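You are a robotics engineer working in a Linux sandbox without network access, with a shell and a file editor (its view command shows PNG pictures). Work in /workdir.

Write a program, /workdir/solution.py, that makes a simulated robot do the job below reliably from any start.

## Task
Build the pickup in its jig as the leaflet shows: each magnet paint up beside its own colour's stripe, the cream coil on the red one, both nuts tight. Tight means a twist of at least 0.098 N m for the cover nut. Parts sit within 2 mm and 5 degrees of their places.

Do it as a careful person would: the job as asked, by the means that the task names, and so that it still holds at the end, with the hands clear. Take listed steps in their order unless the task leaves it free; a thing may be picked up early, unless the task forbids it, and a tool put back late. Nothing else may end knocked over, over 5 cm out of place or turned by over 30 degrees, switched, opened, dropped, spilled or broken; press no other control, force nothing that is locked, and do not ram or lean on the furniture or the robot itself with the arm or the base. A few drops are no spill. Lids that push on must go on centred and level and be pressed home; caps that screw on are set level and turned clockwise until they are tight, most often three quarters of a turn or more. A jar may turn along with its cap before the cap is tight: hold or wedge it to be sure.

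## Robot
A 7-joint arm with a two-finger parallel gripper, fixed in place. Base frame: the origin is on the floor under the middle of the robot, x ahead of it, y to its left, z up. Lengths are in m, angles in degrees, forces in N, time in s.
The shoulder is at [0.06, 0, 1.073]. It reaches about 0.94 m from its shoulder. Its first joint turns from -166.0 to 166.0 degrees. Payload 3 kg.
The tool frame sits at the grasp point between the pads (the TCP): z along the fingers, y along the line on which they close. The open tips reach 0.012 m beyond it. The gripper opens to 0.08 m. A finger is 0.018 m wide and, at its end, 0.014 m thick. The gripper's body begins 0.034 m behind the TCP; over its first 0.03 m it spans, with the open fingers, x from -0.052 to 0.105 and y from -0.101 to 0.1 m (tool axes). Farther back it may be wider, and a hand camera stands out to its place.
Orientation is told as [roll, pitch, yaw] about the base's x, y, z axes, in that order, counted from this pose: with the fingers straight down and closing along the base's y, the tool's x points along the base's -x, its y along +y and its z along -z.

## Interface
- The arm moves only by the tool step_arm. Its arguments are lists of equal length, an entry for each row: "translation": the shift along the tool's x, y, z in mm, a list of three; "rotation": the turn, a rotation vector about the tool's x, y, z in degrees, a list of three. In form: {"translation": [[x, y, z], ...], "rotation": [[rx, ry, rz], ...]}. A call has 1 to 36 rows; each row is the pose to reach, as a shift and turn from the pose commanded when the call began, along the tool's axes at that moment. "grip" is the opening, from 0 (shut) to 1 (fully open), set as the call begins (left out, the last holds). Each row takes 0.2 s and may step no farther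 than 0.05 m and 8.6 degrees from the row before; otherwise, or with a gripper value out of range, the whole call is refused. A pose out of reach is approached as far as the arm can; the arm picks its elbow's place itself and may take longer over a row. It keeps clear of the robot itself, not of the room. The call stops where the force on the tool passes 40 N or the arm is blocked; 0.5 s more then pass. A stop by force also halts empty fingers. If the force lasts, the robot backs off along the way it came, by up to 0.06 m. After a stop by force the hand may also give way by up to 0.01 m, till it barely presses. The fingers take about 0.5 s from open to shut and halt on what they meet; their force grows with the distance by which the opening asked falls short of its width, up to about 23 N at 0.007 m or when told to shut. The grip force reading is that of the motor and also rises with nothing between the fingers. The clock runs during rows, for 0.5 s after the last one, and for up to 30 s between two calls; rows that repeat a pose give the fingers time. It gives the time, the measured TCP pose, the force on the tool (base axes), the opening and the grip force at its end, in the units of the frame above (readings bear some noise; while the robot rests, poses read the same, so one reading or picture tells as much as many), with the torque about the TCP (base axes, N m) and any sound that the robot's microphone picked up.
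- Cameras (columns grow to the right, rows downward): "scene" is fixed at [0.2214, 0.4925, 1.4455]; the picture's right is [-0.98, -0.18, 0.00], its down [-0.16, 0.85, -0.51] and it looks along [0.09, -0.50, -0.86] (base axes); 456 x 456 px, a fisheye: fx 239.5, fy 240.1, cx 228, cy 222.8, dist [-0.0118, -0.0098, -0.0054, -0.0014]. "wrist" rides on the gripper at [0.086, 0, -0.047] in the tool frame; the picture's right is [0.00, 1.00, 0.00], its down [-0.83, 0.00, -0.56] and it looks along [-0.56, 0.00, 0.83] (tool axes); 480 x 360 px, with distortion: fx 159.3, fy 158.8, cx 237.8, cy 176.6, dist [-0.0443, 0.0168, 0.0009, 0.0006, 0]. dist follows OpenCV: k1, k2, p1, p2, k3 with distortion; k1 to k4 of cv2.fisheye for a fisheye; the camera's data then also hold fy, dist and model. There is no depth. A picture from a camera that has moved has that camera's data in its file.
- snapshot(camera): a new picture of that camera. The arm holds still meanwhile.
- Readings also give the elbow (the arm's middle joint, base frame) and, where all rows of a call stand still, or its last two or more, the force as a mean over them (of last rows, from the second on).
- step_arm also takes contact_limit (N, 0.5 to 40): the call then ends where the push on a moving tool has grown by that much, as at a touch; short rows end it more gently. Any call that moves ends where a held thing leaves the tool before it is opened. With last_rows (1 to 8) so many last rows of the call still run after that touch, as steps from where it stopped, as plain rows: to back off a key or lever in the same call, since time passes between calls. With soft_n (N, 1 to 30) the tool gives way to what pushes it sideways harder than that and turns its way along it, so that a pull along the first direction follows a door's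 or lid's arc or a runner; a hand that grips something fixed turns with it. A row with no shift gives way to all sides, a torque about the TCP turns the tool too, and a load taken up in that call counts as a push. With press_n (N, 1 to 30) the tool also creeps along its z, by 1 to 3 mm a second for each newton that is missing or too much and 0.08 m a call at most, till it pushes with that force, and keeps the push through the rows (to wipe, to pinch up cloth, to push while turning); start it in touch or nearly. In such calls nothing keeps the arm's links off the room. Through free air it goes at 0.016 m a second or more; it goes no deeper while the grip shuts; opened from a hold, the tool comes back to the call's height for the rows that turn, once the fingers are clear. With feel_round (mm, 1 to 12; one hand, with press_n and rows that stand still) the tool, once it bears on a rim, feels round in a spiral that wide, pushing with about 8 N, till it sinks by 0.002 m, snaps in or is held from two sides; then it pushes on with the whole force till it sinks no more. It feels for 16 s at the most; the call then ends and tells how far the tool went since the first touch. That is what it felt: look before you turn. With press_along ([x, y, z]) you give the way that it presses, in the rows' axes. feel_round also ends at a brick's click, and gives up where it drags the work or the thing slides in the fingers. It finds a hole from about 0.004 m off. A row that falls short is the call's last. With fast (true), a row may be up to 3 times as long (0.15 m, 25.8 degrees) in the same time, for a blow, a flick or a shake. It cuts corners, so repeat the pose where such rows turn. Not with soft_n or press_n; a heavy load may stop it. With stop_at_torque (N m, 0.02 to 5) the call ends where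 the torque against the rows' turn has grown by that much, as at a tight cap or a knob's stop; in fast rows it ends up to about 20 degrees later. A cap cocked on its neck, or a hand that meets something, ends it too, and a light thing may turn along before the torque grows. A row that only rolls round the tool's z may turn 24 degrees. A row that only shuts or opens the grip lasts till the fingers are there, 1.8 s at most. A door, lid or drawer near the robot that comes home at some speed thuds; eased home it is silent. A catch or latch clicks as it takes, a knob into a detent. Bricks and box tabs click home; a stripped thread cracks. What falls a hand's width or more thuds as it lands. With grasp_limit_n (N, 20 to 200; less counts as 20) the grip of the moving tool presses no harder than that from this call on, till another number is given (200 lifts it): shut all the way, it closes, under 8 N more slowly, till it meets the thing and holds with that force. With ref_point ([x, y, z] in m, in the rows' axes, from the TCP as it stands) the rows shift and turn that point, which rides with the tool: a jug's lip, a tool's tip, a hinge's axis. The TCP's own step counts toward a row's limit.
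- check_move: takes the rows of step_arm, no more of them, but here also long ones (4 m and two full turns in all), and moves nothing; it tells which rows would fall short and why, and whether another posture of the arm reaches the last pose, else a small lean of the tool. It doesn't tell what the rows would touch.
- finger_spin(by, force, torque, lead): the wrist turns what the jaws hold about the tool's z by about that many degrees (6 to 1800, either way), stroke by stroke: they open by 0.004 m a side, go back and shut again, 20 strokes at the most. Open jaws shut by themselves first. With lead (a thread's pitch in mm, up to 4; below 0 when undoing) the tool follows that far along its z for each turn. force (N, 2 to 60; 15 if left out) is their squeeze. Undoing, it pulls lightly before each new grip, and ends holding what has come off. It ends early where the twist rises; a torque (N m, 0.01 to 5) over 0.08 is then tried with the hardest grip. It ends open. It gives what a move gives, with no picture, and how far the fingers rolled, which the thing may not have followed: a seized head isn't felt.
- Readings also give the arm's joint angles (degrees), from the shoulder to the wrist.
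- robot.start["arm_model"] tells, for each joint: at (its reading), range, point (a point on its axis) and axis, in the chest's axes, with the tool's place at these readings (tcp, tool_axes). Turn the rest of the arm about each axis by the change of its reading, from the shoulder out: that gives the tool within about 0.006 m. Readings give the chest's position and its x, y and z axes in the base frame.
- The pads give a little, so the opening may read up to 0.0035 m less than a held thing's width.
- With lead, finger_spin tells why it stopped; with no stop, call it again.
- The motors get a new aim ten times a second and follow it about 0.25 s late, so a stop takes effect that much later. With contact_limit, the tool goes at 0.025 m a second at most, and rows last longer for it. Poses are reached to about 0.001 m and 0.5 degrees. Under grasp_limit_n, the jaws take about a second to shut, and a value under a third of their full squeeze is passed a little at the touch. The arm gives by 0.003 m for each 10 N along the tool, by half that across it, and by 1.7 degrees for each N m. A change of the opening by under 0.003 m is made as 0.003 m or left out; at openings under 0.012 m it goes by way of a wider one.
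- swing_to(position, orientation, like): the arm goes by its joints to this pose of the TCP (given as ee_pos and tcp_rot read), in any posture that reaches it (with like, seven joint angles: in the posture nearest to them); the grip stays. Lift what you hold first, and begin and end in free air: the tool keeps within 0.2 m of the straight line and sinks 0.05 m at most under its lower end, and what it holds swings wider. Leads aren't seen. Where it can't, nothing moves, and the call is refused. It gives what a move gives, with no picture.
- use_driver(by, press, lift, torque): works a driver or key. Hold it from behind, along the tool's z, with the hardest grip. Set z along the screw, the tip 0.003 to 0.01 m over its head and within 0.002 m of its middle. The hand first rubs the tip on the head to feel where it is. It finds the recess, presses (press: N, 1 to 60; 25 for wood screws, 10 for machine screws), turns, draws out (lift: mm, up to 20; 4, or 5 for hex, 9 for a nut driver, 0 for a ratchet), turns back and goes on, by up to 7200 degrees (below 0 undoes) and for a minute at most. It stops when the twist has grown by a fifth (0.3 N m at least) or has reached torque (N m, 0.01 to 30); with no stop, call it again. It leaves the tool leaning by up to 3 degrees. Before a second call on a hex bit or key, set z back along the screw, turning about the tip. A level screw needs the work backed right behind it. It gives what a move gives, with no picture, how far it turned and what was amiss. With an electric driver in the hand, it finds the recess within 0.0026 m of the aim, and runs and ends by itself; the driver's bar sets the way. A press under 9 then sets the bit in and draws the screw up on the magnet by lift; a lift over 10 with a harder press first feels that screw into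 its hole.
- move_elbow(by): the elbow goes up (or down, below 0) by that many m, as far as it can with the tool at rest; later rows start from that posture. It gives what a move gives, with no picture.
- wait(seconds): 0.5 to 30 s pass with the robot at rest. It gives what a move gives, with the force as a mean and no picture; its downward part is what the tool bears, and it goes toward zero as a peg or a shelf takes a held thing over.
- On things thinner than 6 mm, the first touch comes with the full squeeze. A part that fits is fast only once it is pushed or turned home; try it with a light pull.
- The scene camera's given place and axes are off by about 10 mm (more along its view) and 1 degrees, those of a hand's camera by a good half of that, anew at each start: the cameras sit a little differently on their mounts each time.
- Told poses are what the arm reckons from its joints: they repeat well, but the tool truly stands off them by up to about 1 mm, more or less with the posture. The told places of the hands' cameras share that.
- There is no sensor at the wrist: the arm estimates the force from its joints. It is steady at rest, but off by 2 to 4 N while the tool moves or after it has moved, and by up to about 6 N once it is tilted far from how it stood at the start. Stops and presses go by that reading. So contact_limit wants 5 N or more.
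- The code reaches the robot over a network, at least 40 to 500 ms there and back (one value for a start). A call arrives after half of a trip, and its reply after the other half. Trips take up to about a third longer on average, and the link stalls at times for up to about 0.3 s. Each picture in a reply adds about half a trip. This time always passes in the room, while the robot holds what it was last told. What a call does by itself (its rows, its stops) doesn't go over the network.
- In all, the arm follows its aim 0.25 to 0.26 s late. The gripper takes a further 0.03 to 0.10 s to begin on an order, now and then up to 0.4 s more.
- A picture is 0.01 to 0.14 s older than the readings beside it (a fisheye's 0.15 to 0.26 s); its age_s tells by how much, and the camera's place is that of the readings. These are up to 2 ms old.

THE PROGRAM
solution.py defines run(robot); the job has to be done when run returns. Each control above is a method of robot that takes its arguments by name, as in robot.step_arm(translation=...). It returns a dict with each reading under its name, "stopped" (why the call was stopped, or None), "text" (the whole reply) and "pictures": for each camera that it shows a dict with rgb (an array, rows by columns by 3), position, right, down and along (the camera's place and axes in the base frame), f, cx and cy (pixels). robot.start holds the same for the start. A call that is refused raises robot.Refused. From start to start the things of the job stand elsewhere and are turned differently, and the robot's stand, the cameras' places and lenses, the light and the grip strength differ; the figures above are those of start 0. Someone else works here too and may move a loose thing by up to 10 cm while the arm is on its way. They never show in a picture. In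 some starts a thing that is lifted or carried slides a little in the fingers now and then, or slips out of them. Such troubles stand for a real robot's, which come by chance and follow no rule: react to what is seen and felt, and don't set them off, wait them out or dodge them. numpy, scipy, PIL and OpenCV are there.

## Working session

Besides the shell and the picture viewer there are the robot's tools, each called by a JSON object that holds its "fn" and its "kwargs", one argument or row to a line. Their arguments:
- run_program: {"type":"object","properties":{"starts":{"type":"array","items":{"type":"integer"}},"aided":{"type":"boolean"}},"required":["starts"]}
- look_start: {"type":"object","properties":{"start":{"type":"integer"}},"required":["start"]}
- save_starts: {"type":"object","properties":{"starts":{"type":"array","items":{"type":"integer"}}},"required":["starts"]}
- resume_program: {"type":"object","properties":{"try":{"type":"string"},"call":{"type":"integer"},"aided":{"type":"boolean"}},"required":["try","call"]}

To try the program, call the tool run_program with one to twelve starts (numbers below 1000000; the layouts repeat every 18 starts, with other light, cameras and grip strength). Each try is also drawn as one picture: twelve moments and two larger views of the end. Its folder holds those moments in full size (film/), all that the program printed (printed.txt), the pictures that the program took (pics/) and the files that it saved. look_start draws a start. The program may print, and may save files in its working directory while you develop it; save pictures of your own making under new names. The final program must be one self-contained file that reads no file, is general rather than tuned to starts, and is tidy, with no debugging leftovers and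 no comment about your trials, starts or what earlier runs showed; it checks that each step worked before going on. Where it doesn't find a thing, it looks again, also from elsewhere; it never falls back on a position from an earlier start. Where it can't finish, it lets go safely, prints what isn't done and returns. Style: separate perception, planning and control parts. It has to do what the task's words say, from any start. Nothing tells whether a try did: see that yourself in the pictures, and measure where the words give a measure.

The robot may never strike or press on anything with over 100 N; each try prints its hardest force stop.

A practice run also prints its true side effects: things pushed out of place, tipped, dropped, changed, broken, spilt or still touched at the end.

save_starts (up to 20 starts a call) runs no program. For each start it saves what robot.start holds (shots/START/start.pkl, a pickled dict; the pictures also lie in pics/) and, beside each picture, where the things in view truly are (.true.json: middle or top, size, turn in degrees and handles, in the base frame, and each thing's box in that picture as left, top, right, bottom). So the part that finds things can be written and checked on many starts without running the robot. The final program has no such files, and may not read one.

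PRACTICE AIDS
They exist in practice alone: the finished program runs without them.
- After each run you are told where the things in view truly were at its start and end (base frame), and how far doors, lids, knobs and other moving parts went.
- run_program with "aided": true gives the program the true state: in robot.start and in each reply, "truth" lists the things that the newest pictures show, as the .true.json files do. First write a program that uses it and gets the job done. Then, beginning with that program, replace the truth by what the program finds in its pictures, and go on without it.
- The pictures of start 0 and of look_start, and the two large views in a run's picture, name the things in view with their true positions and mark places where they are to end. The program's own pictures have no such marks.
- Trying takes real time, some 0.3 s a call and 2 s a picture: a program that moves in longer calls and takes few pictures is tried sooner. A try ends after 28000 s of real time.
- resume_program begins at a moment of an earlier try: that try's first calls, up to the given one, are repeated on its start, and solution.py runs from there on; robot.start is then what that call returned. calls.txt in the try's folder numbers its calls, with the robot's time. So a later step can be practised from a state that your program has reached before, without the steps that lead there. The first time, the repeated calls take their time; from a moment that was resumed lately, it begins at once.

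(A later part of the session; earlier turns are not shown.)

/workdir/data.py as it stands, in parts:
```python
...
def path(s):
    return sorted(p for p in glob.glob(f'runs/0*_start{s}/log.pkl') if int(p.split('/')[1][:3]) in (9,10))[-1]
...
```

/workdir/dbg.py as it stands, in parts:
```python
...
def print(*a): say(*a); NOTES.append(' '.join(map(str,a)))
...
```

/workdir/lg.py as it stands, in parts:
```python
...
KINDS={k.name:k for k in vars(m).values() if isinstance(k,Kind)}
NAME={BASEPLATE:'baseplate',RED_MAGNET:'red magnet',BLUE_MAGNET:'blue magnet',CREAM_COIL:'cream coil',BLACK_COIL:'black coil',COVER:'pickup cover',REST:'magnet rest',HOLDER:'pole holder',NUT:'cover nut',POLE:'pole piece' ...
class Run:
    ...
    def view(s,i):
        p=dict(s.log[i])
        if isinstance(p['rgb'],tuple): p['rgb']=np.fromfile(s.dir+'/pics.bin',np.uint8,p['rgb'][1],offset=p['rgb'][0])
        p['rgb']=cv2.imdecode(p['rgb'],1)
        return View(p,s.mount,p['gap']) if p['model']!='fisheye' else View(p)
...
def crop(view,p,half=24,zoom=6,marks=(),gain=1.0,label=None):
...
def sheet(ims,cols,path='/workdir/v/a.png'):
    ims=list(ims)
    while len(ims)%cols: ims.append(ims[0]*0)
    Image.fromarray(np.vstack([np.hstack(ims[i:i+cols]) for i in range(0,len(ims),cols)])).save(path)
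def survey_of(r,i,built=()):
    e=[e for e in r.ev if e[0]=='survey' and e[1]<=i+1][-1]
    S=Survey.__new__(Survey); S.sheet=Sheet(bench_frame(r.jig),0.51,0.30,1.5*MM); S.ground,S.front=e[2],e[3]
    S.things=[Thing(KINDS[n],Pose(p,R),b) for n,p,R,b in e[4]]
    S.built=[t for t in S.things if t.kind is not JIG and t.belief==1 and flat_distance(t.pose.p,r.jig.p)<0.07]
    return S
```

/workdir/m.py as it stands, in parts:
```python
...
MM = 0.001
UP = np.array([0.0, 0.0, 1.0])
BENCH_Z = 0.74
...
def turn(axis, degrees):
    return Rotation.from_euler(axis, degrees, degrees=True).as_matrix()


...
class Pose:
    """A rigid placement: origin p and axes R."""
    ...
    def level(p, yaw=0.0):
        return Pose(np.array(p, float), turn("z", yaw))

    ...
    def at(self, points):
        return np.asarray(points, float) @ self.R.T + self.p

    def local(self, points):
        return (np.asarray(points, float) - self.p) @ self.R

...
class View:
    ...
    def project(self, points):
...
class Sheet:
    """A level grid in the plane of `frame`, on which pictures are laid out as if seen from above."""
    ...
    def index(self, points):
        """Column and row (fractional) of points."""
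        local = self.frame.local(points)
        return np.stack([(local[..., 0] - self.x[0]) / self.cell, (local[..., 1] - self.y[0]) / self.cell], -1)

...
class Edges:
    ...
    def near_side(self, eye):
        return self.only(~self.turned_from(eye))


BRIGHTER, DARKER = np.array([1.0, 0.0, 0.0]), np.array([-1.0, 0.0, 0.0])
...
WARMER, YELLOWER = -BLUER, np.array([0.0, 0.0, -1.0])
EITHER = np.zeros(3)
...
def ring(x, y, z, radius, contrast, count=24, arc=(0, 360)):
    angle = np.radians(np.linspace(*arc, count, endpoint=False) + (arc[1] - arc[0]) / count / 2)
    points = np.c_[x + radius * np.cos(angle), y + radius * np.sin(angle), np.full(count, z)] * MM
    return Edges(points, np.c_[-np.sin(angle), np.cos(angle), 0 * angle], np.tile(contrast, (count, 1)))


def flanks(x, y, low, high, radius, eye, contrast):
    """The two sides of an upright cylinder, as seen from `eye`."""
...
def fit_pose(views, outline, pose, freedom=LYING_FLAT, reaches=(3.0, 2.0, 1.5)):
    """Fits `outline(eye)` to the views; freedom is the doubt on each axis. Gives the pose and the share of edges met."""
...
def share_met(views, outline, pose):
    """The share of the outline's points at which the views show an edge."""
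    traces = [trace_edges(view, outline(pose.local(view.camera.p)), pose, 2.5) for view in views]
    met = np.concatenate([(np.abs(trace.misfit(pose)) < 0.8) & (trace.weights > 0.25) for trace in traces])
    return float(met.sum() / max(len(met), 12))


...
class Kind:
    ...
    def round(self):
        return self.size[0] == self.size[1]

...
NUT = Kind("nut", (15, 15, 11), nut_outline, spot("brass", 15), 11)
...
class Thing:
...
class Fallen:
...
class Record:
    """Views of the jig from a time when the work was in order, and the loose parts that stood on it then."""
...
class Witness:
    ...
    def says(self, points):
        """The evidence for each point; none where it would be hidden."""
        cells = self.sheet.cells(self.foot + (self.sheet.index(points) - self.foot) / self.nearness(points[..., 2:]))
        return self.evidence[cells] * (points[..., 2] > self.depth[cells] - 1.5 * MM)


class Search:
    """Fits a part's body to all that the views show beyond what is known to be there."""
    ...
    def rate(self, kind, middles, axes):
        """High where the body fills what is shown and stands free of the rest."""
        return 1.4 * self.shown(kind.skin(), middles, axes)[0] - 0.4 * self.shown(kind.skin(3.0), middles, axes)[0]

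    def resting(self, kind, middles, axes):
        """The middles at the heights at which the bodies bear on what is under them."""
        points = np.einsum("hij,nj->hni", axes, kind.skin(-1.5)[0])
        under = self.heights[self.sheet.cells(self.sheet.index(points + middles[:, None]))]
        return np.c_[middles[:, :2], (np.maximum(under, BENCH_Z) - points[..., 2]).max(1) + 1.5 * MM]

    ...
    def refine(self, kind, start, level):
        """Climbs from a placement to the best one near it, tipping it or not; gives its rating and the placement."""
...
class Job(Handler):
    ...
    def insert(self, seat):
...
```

View /workdir/v/a.png

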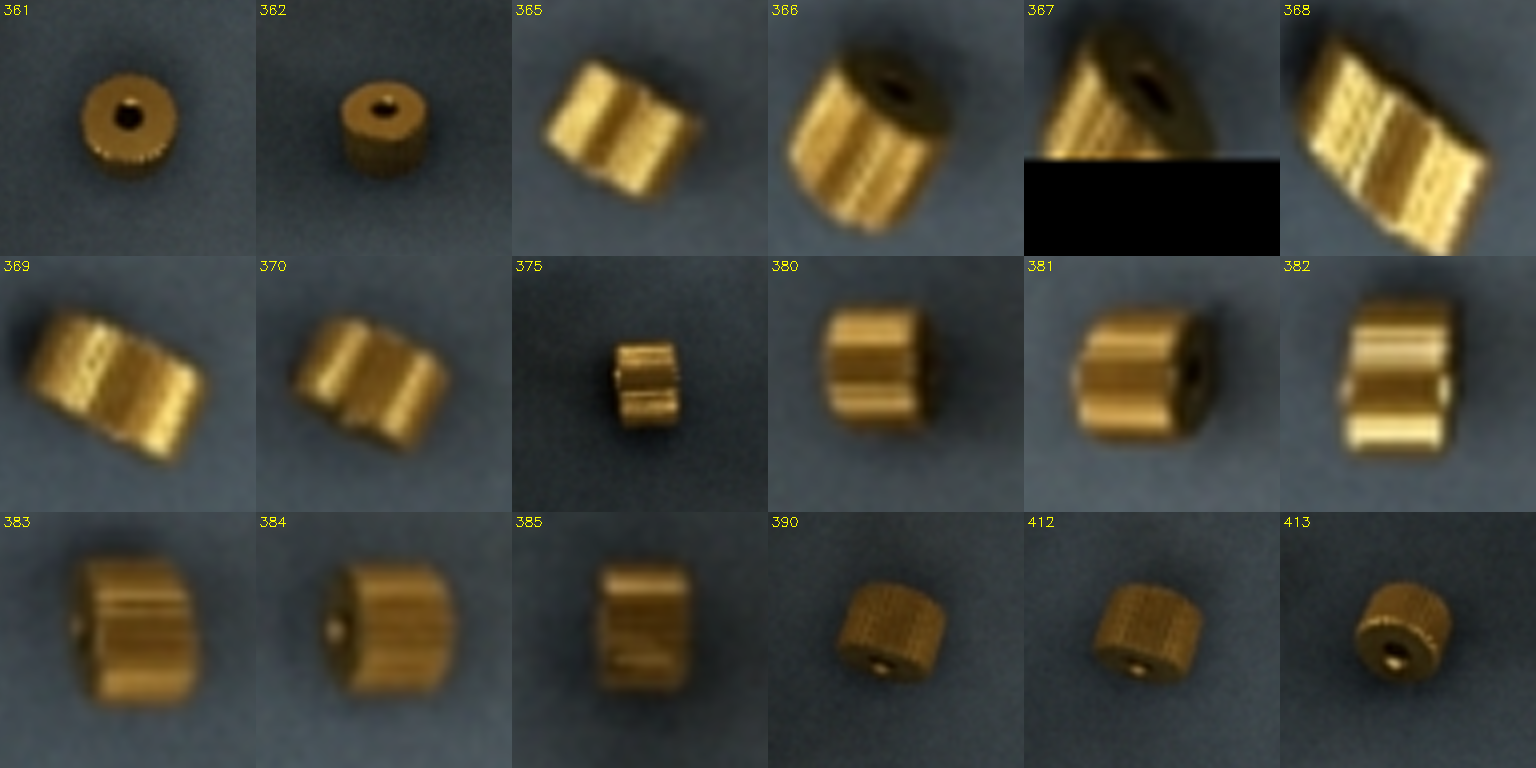

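```bash
cd /workdir; cat > fs.py <<'E'
from lg import *
import os
def searches(kinds=None,pat='runs/0[2-9]*'):
    for d in sorted(glob.glob(pat)):
        if not os.path.exists(d+'/log.pkl'): continue
        try: r=Run('/workdir/'+d)
        except Exception: continue
        for e in r.ev:
            if e[0]=='find' and (kinds is None or e[3] in kinds) and len(e)>8 and r.jig and any(x[0]=='survey' and x[1]<=e[1] for x in r.ev): yield r,e
def rebuild(r,e):
    S=survey_of(r,e[1]); S.things=[Thing(KINDS[n],Pose(p,R),b) for n,p,R,b,_ in e[5]]; S.built=[t for t,x in zip(S.things,e[5]) if x[4]]
    i=e[1]-1; work=[]; views=[]
    if 'search' not in r.log[i]['tag']: return None
    while r.log[i]['tag'].endswith('search/look_over_work'): work.insert(0,i); i-=1
    while r.log[i]['tag'].endswith('search/look_round'): views.insert(0,i); i-=1
    rec=m.Record([r.view(i) for i in range(e[7]-4,e[7])],[])
    X=Search(S,Sheet(Pose.level(e[4]),0.2,0.2,MM),[r.view(i) for i in views],[r.view(i) for i in work],rec)
    tr=[t for p in r.log[e[1]-10:e[1]+2] for t in p['truth'] or [] if t['name']==NAME[KINDS[e[3]]]]
    return X,tr,views+work
E
cat > t52.py <<'E'
from fs import *
for r,e in searches(['nut']):
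    b=rebuild(r,e)
    if not b or not e[8]: continue
    X,tr,idx=b
    f=Pose(e[8][0],e[8][1]); t=min(tr,key=lambda t:np.linalg.norm(t['centre']-f.p)) if tr else None
    out=[]
    for R in [np.eye(3)]+[turn('xz',(90,y)) for y in range(0,180,30)]:
        s,p=X.refine(NUT,Pose(X.resting(NUT,f.p[None],R[None])[0],R),True); out.append((round(s),round(Fallen(NUT,p).yaw) if p.tilt>45 else 'up'))
    print(r.dir[-13:],e[1],(r.jig.local(f.p)*1000).round(),'found tilt',round(f.tilt),round(X.rate(NUT,f.p[None],f.R[None])[0]),'true',t and (t['tilt'],t['yaw']),out)
E
python3 t52.py
```

```text
/026_start108 91 [-108.  -14.   -6.] found tilt 0 1698 true (0, -130.0) [(1697, 'up'), (1528, -41), (1536, -46), (1536, -45), (1536, -43), (1534, -45), (1537, 137)]
031_start1025 375 [193.  58.  -4.] found tilt 63 2152 true (90, 14.0) [(1941, 'up'), (1896, 1), (1896, 0), (1893, 0), (1899, 0), (1890, 0), (1793, 125)]
031_start1025 390 [192.  61.  -6.] found tilt 0 2043 true (90, -46.0) [(2028, 'up'), (1939, -47), (1939, -47), (1938, -45), (1899, 37), (1899, 37), (1937, -44)]
031_start1036 345 [133.  99.  -6.] found tilt 0 2219 true (0, -45.0) [(2219, 'up'), (2012, -25), (2014, -25), (2013, -24), (2009, -29), (2008, -29), (2011, 156)]
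```

```bash
cd /workdir; cat > t53.py <<'E'
from fs import *
def nut_body(eye):
    face = np.copysign(5.5, eye[2])
    return (ring(0, 0, face, 7.5, EITHER) + ring(0, 0, face, 2.2, DARKER, 12) + ring(0, 0, -face, 7.5, EITHER).near_side(eye)
            + flanks(0, 0, -5.5, 5.5, 7.5, eye, YELLOWER))
for r,e in searches(['nut']):
    b=rebuild(r,e)
    if not b or not e[8]: continue
    X,tr,idx=b
    f=Pose(e[8][0],e[8][1]); t=min(tr,key=lambda t:np.linalg.norm(t['centre']-f.p)) if tr else None
    out=[]; views=[w.view for w in X.witnesses]; t0=time.time()
    for R in [f.R,np.eye(3)]+[turn('xz',(90,y)) for y in range(0,180,30)]:
        p,met=fit_pose(views,nut_body,Pose(X.resting(NUT,f.p[None],R[None])[0],R),(3,3,3,20,20,0),(3,2,1.5)); out.append((round(met,2),round(p.tilt),round(Fallen(NUT,p).yaw),round((p.p[2]-BENCH_Z)*1000,1)))
    print(r.dir[-13:],e[1],'true',t and (t['tilt'],t['yaw']),out,round(time.time()-t0,1))
E
python3 t53.py
```

```text
/026_start108 91 true (0, -130.0) [(0.35, 8, -7, np.float64(5.8)), (0.36, 7, 2, np.float64(5.9)), (0.35, 85, -88, np.float64(6.2)), (0.32, 86, -64, np.float64(7.1)), (0.36, 79, -29, np.float64(8.2)), (0.39, 83, 8, np.float64(7.3)), (0.32, 89, 29, np.float64(7.9)), (0.38, 89, 60, np.float64(7.4))] 2.4
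031_start1025 375 true (90, 14.0) [(0.41, 70, 2, np.float64(8.2)), (0.44, 9, -128, np.float64(5.0)), (0.58, 90, -76, np.float64(7.2)), (0.59, 90, -76, np.float64(7.2)), (0.42, 84, -9, np.float64(6.5)), (0.46, 84, 1, np.float64(7.1)), (0.4, 89, 20, np.float64(6.0)), (0.32, 85, 55, np.float64(7.8))] 2.4
031_start1025 390 true (90, -46.0) [(0.47, 15, -127, np.float64(6.8)), (0.43, 5, 72, np.float64(6.3)), (0.35, 89, -92, np.float64(7.8)), (0.43, 89, -58, np.float64(7.8)), (0.41, 88, -33, np.float64(7.5)), (0.35, 82, -1, np.float64(8.4)), (0.7, 87, 45, np.float64(7.3)), (0.7, 87, 45, np.float64(7.3))] 2.3
031_start1036 345 true (0, -45.0) [(0.9, 2, -164, np.float64(4.5)), (0.9, 2, -171, np.float64(4.5)), (0.43, 79, -92, np.float64(4.8)), (0.52, 76, -57, np.float64(4.9)), (0.49, 79, -27, np.float64(4.3)), (0.44, 79, -5, np.float64(4.9)), (0.44, 78, 32, np.float64(6.3)), (0.38, 82, 59, np.float64(5.8))] 2.3
```

```bash
cd /workdir; cat > t54.py <<'E'
from fs import *
from t53 import nut_body
ims=[]
for r,e in searches(['nut']):
    if 'start108' not in r.dir and e[1]!=375: continue
    X,tr,idx=rebuild(r,e)
    f=Pose(e[8][0],e[8][1]); views=[w.view for w in X.witnesses]
    R=np.eye(3) if e[1]!=375 else turn('xz',(90,14))
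    p,met=fit_pose(views,nut_body,Pose(X.resting(NUT,f.p[None],R[None])[0],R),(3,3,3,20,20,0),(3,2,1.5))
    for v in views: ims.append(crop(v,p.p,half=16,zoom=8,marks=[(p.at(nut_body(p.local(v.camera.p)).points),(255,0,255))],label=round(share_met([v],nut_body,p),2)))
sheet(ims,5)
E
sed -i 's/^for r,e in searches/for r,e in [] if __name__!="__main__" else searches/' t53.py; python3 t54.py
```

```text
Traceback (most recent call last):
  File "/workdir/t54.py", line 6, in <module>
    X,tr,idx=rebuild(r,e)
    ^^^^^^^^
TypeError: cannot unpack non-iterable NoneType object
```

View /workdir/v/a.png

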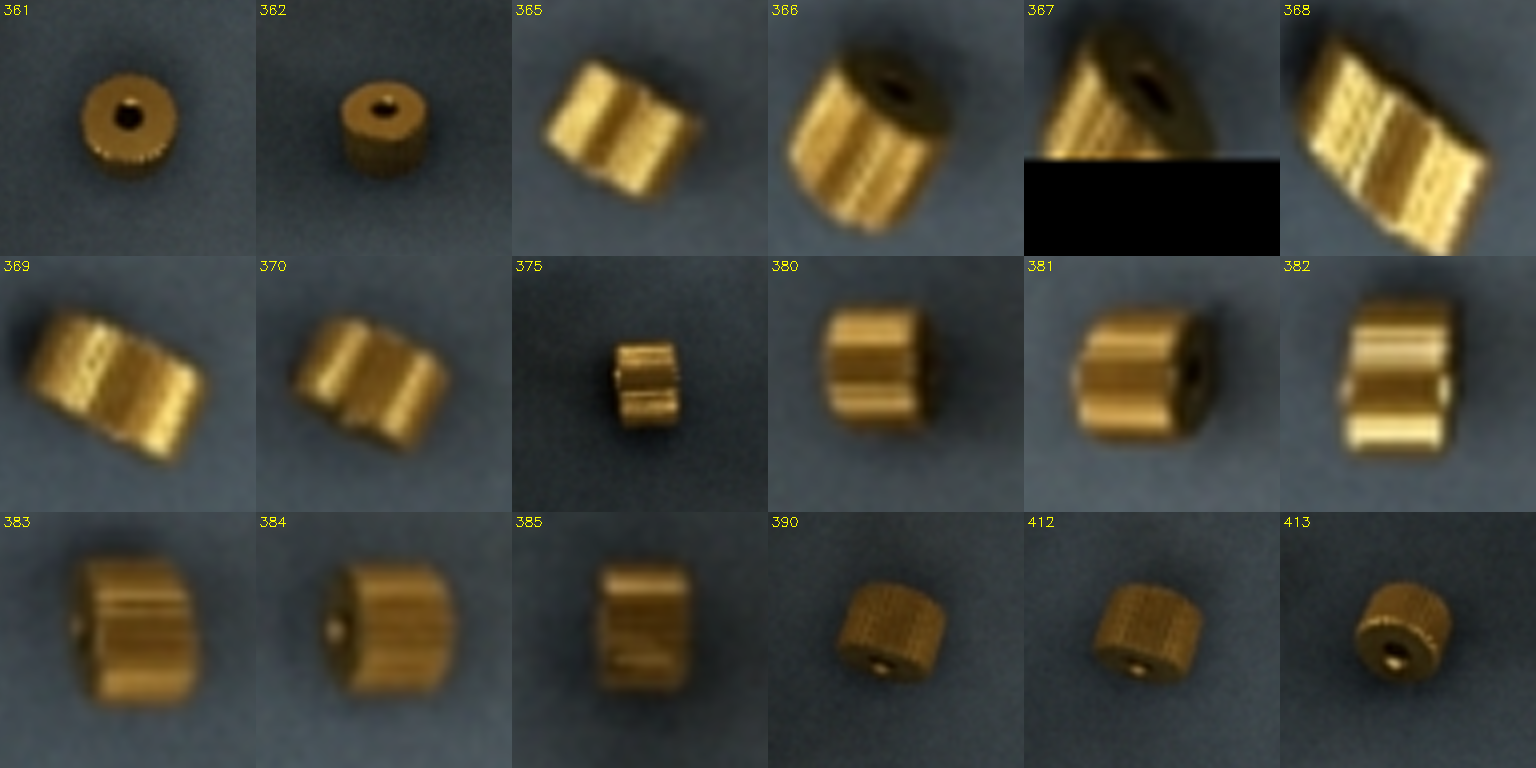

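```bash
cd /workdir; sed -i 's/    X,tr,idx=rebuild(r,e)/    b=rebuild(r,e)\n    if not b or not e[8]: continue\n    X,tr,idx=b/' t54.py; python3 t54.py
```

```text
(no output)
```

View /workdir/v/a.png

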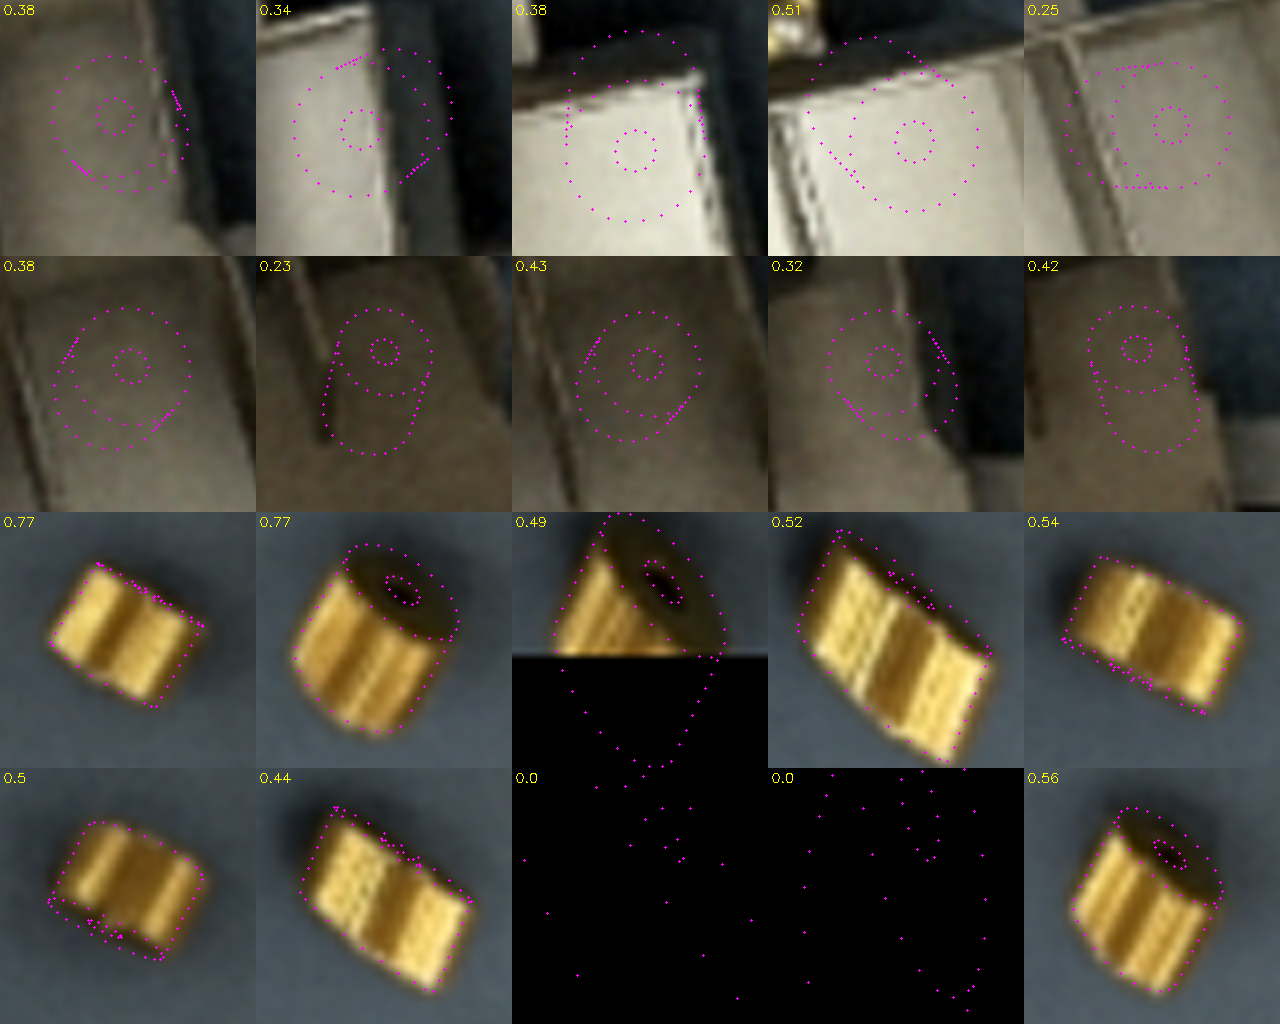

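```bash
cd /workdir; grep -av waited runs/031_start1027/trace.txt | grep -a -B14 -A16 'passed its limit' | cut -c1-230; echo ------; grep -av waited runs/031_start1036/trace.txt | grep -a -B16 -A6 'shut to' | cut -c1-230; echo; grep -a -h -B3 'seen nut 2 shown 0.[67]' runs/0[23]*/trace.txt | grep -av waited | cut -c1-160
```

```text
[669|245] insert pole piece(18, -12.8, 8)
[671|246]    held pole piece [ 0.6  1.1 -0.3] tilt 0 vs 0 
[673|247]     held pole piece [ 1.   0.6 -0.5] tilt 0 vs 0 
[673|247]  lower off [-0.5   0.22  0.54]
[680|248]      ! step_arm stopped in row 10: the force on the tool changed by as much as was ask F [0.3, -0.6, 2.0] gap 0.0 []
[681|249]   lower off [0.61 0.08 2.96]
[681|249]  touch 0.5
[695|253] tick_off pole piece(18, -12.8, 8)
[695|253] fetch pole piece(36, 12.8, 8)
[695|253]  visit pole piece[-258.  -42.  -12.]b2.04
[698|254]      seen pole piece 1 shown 0.88 moved [-0.2  1.1] 0.0 | true [-0.9 -1.9  0. ]  tilt 0
[698|254]  move_aside pole piece[-259.  -41.  -12.]b2.04
[701|255]        seen pole piece 2 shown 0.79 moved [-0.6 -0.5] 0.0 | true [-0.4 -1.4  0. ]  tilt 0
[704|256]     lower off [-0.03  1.    0.04]
[705|256]       ! step_arm stopped in row 1: the force on the tool passed its limit at 40 N (the  F [0.9, -0.9, 4.1] gap 0.0081 []
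[706|257]      gap 8.1 grasp [ 3.7  3.7 25.2] tilt 6
[707|257]   set_down
[709|258]      held pole piece [-0.1 -1.8 -0. ] tilt 2 vs 0 
[711|259]       held pole piece [-0.4 -1.4  0.1] tilt 1 vs 0 
[711|259]    lower off [-0.66 -0.41  0.61]
[714|259]  visit pole piece[-330.  -16.  -12.]b3.00
[716|260]      seen pole piece 1 shown 0.91 moved [-0.5  0.7] 0.0 | true [ 0.9 -2.2  0. ]  tilt 0
[718|261]       seen pole piece 2 shown 0.90 moved [ 0.3 -0.5] 0.0 | true [ 0.6 -1.7  0. ]  tilt 0
[721|262]    lower off [-0.56 -0.15 -0.18]
[723|263]     gap 8.3 grasp [ 0.   0.  25.3] tilt 0
[724|263] insert pole piece(36, 12.8, 8)
[726|264]    held pole piece [ 0.5  1.  -0.3] tilt 1 vs 0 
[728|265]     held pole piece [ 1.7  1.1 -0.3] tilt 1 vs 0 
[728|265]  lower off [-0.93  0.3  -0.28]
[735|266]      ! step_arm stopped in row 10: the force on the tool changed by as much as was ask F [-0.2, -0.4, 3.1] gap 0.0 []
[736|267]   lower off [-0.7  0.6  3. ]
------
[603|220]  SLIP at [ 33. 154.  65.] from [ 34. 156.  24.] dt 1.3 rows 15
[603|220]    ! step_arm stopped in row 4: the held thing left the tool; the commanded pose is  F [-0.9, -0.2, -0.3] gap 0.0 []
[603|220] Setback: the pole piece has slipped from the fingers
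[603|220] recover
[606|220]  retrieve
[627|230]      FOUND pole piece [187. 203.  -6.] sideways tilt 90 bench True down False | true [-53.2  86.8   3.5] tilt 0 yaw -78
[627|230]   visit lying pole piece[187. 203. -12.]b3.00
[629|231]       seen lying pole piece 1 shown 0.28 moved [2.  1.1] 2.8
[629|231]   lift_off
[629|231]    drag
[634|233]      lower off [-0.17  0.47  0.46]
[634|233]     touch -2.0
[657|239]      FOUND pole piece [182. 245.  61.] askew tilt 29 bench False down False | true [-95.4  81.2 -63. ] tilt 0 yaw 63
[657|239]   lift_off
[662|240]       ! step_arm stopped in row 9: the force on the tool changed by as much as was aske F [-1.8, 0.3, 1.3] gap 0.0215 []
[663|241]    lower off [-0.34 -0.32  1.75]
[664|241] Setback: the fingers shut to 0 mm on the pole piece
[664|241] recover
[668|241]  look_over_bench
[668|241]   straighten_arm
[716|262]  [('cover', 169, 59, -12, 1.9), ('magne', -214, 109, -12, 1.78), ('nut', 287, 168, -12, 1.98), ('nut', 178, 130, -12, 1.88), ('pole ', 33, 153, -12, 2.16), ('pole ', 9, 51, 0, 2.12), ('pole ', 100, 149, -12, 2.11), ('lyi
[716|262] fetch pole piece(18, 12.8, 8)
[716|262]  visit pole piece[ 33. 153. -12.]b2.16

[714|275]  visit nut[ 59. 164. -12.]b1.89
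[716|276]      seen nut 1 shown 0.84 moved [-0.3 -0.6] 0.0 | true [-1.1 -0.2 -0.5]  tilt 0
[716|276]  pick nut[ 60. 163. -12.]b1.89
[718|277]       seen nut 2 shown 0.65 moved [0.  0.2] 0.0 | true [-1.1 -0.3 -0.5]  tilt 0
--
[922|330] fetch nut(-61.0, 0, 25)
[922|330]  visit nut[287. 168. -12.]b1.98
[924|331]      seen nut 1 shown 1.00 moved [-0.  -1.4] 0.0 | true [ 1.6  1.4 -0.5]  tilt 0
[926|332]       seen nut 2 shown 0.70 moved [-0.   0.1] 0.0 | true [ 1.6  1.3 -0.5]  tilt 0
```

```bash
cd /workdir; cat > t55.py <<'E'
from fs import *
r=Run(31,1036); ims=[]
for i,c in ((221,(187,203,-6)),(231,(187,203,-6)),(235,(182,245,61)),(241,(182,245,61))):
    v=r.view(i); im=np.ascontiguousarray(v.rgb.astype(np.uint8)); q=v.project(r.jig.at(np.array(c)*MM)); cv2.circle(im,tuple(map(int,q)),12,(255,0,255),1); ims.append(im[::-1,::-1])
r=Run(31,1027)
for i in (255,256,257): ims.append(r.view(i).rgb.astype(np.uint8)[::-1,::-1])
sheet(ims,3)
E
python3 t55.py
```

```text
(no output)
```

View /workdir/v/a.png

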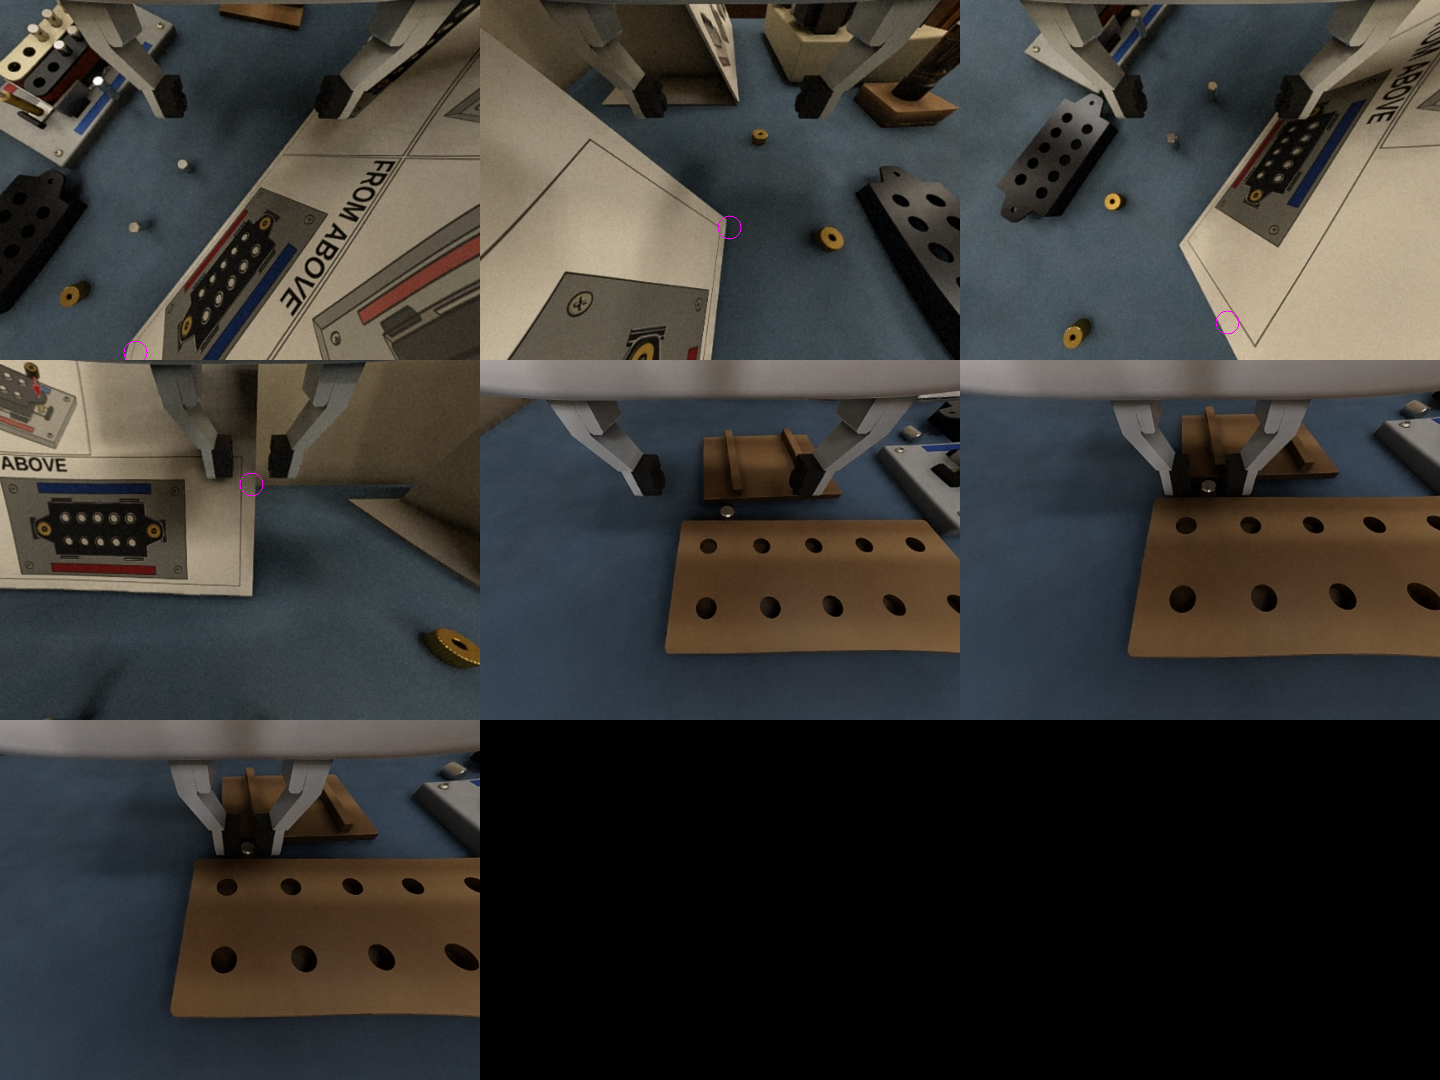

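```bash
cd /workdir; cat > t56.py <<'E'
from fs import *
def votes(X):
    points = np.dstack([X.sheet.points[..., :2], np.maximum(X.heights, BENCH_Z)])
    return np.max([sum(np.maximum(w.says(points + rise * MM * UP),0) for w in X.witnesses) for rise in (5, 14)], 0)
def pic(X,f,tr,label):
    v=votes(X); im=np.zeros(v.shape+(3,),np.uint8)
    im[...,2]=np.clip((X.heights-BENCH_Z)*4000,0,160)+60*(X.heights>BENCH_Z); im[...,1]=im[...,0]=np.clip(v*60,0,255); im[X.heights<0.5]=(40,0,0)
    if f is not None: cv2.circle(im,tuple(map(int,X.sheet.index(f))),14,(255,0,255),1)
    for t in tr: cv2.circle(im,tuple(map(int,X.sheet.index(np.array(t['centre'])))),10,(0,255,0),1)
    im=np.ascontiguousarray(im[::-1]); cv2.putText(im,label,(3,14),0,0.45,(255,255,0),1); return im
if __name__=='__main__':
    ims=[]
    for r,e in searches(['pole piece','nut'],'runs/031*'):
        b=rebuild(r,e)
        if not b: continue
        X,tr,idx=b
        ims.append(pic(X,e[8] and e[8][0],tr,r.dir[-4:]+' %d'%e[1]))
    print(len(ims)); sheet(ims[:12],4)
E
python3 t56.py
```

```text
10
```

View /workdir/v/a.png

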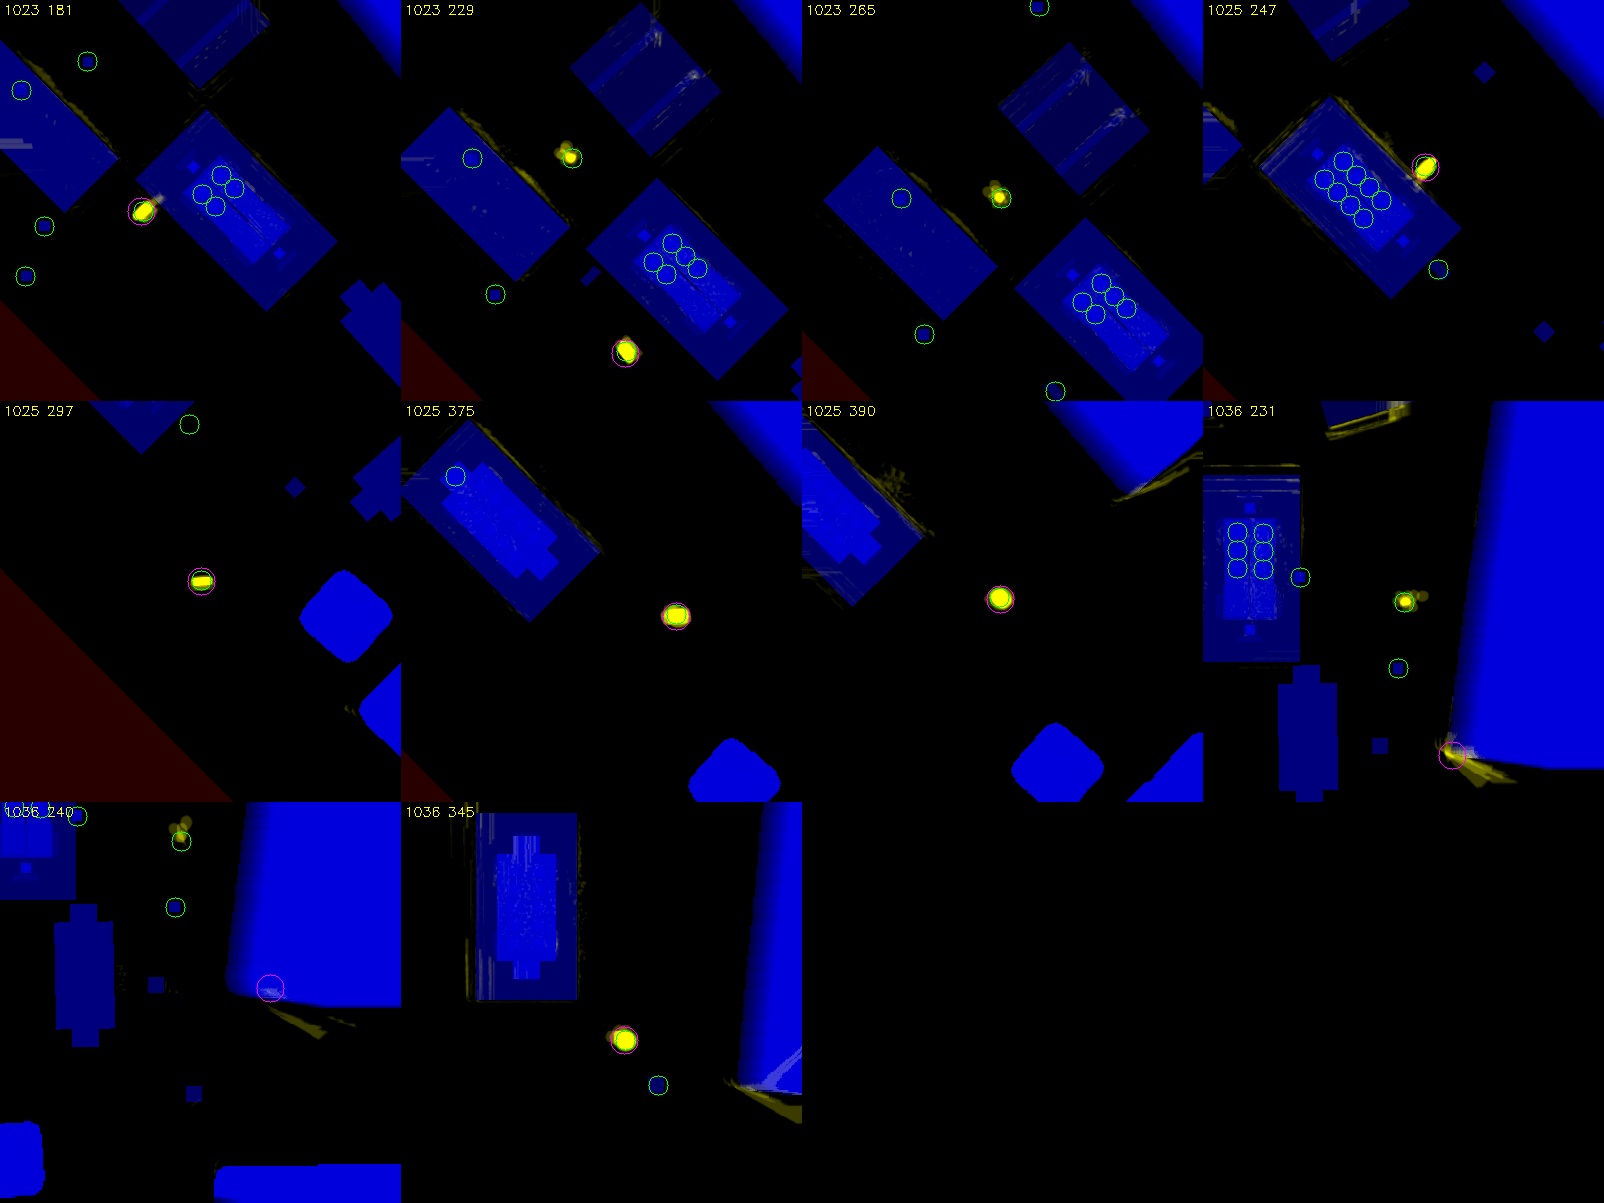

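```bash
cd /workdir; grep -av waited runs/031_start1023/trace.txt | grep -a -E "\[\(|SLIP|Setback|FOUND|fetch pole|visit|recover|retrieve" | cut -c1-520 | sed -n 1,200p | grep -a -v -E 'magnet\[|coil\[|baseplate\[' | head -60
```

```text
[0|-1] recover
[68|33]  [('cover', 206, 22, -12, 2.03), ('basep', -23, -131, -12, 2.02), ('cream', 223, -95, -12, 2.04), ('black', 108, -77, -12, 1.86), ('red m', -173, 84, 2, 1.89), ('blue ', -169, 137, 2, 1.9), ('magne', -171, 110, -12, 1.0), ('nut', 210, 138, -12, 1.98), ('nut', 129, 169, -12, 1.97), ('pole ', -69, -74, -12, 2.5), ('pole ', -295, -204, -12, 2.45), ('pole ', -206, -188, -12, 2.4), ('pole ', -210, 0, -12, 2.37), ('pole ', -102, -195, -12, 2.35), ('pole ', -124, -147, -12, 2.26), ('pole ', -276, 165, -12, 2.16), 
[68|33]  visit pole piece[-16.  19.   0.]b1.97
[85|39]  visit pole piece[ 30. -38.   0.]b1.60
[305|118] fetch pole piece(-36, 12.8, 8)
[305|118]  visit pole piece[-15. 106. -12.]b3.00
[339|130] fetch pole piece(-36, -12.8, 8)
[339|130]  visit pole piece[  90. -165.  -12.]b3.00
[373|142] fetch pole piece(-18, 12.8, 8)
[373|142]  visit pole piece[-69. -74. -12.]b2.50
[407|154] fetch pole piece(-18, -12.8, 8)
[407|154]  visit pole piece[-295. -204.  -12.]b2.45
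[445|166] fetch pole piece(0, 12.8, 8)
[445|166]  visit pole piece[-206. -188.  -12.]b2.40
[459|170]  SLIP at [-31. -21.  65.] from [-205. -186.   25.] dt 3.3 rows 15
[459|170] Setback: the pole piece has slipped from the fingers
[459|170] recover
[462|170]  retrieve
[483|180]      FOUND pole piece [-66. -67.  -7.] sideways tilt 90 bench True down False | true [2.1 0.4 0.3] tilt 90 yaw 89
[483|180]   visit lying pole piece[-66. -67. -12.]b3.00
[532|202]  [('cover', 206, 22, -12, 2.02), ('magne', -171, 112, -12, 1.85), ('nut', 129, 169, -12, 2.0), ('nut', 210, 139, -12, 1.93), ('pole ', -102, -195, -12, 2.39), ('pole ', -210, 0, -12, 2.36), ('pole ', -124, -147, -12, 2.31), ('pole ', -276, 165, -12, 2.15), ('pole ', -237, -68, -2, 2.0), ('lying', -70, -66, -12, 1.63)]
[532|202] fetch pole piece(0, 12.8, 8)
[532|202]  visit pole piece[-102. -195.  -12.]b2.39
[566|214] fetch pole piece(0, -12.8, 8)
[566|214]  visit pole piece[-210.   -0.  -12.]b2.36
[577|218]  SLIP at [-115.   -5.   73.] from [-210.    1.   25.] dt 2.1 rows 13
[577|218] Setback: the pole piece has slipped from the fingers
[577|218] recover
[580|218]  retrieve
[601|228]      FOUND pole piece [  9. -95.  -7.] sideways tilt 90 bench True down False | true [1.1 1.4 0.3] tilt 90 yaw -88
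[601|228]   visit lying pole piece[  9. -95. -12.]b3.00
[650|250]  [('cover', 206, 22, -12, 2.05), ('magne', -171, 111, -12, 1.84), ('nut', 129, 169, -12, 2.01), ('nut', 210, 138, -12, 1.99), ('pole ', -167, 3, -12, 2.38), ('pole ', -124, -147, -12, 2.3), ('pole ', -276, 165, -12, 2.09), ('pole ', -237, -68, -2, 1.95), ('lying', 8, -95, -12, 1.81)]
[650|250] fetch pole piece(0, -12.8, 8)
[650|250]  visit pole piece[-167.    3.  -12.]b2.38
[661|254]  SLIP at [-162.    4.   73.] from [-166.    4.   24.] dt 1.3 rows 11
[661|254] Setback: the pole piece has slipped from the fingers
[661|254] recover
[664|254]  retrieve
[685|264]      NOT FOUND pole piece [(-275, 167, -2, 0), (-237, -66, 8, 0), (-166, 5, -2, 0), (-124, -146, -2, 0), (-35, -12, 18, 0), (-35, 15, 18, 0), (-18, -11, 18, 0), (-17, 15, 18, 0), (0, 15, 18, 0), (9, -93, -7, 90)]
[732|285]  [('cover', 206, 22, -12, 2.07), ('magne', -171, 111, -12, 1.85), ('nut', 210, 139, -12, 2.04), ('nut', 129, 169, -12, 2.0), ('pole ', -167, 3, -12, 2.38), ('pole ', -124, -147, -12, 2.33), ('pole ', -276, 165, -12, 2.1), ('pole ', -238, -68, -2, 1.98), ('lying', 8, -94, -12, 1.8)]
[732|285] fetch pole piece(0, -12.8, 8)
[732|285]  visit pole piece[-167.    3.  -12.]b2.38
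[766|297] fetch pole piece(18, 12.8, 8)
[766|297]  visit pole piece[-124. -147.  -12.]b2.33
[800|309] fetch pole piece(18, -12.8, 8)
[800|309]  visit pole piece[-238.  -68.   -2.]b1.98
[834|321] fetch pole piece(36, 12.8, 8)
[834|321]  visit pole piece[-276.  165.  -12.]b2.10
[856|327]  visit pole piece[-285.   90.  -12.]b3.00
[897|339] fetch pole piece(36, -12.8, 8)
[897|339]  visit lying pole piece[  8. -94. -12.]b1.80
[914|345]  visit lying pole piece[  15. -105.  -12.]b3.00
[933|351]  visit pole piece[ 301. -181.  -12.]b3.00
[967|363]  visit cover[206.  22. -12.]b2.07
[1001|375]  visit nut[210. 139. -12.]b2.04
[1053|387]  visit nut[129. 169. -12.]b2.00
```

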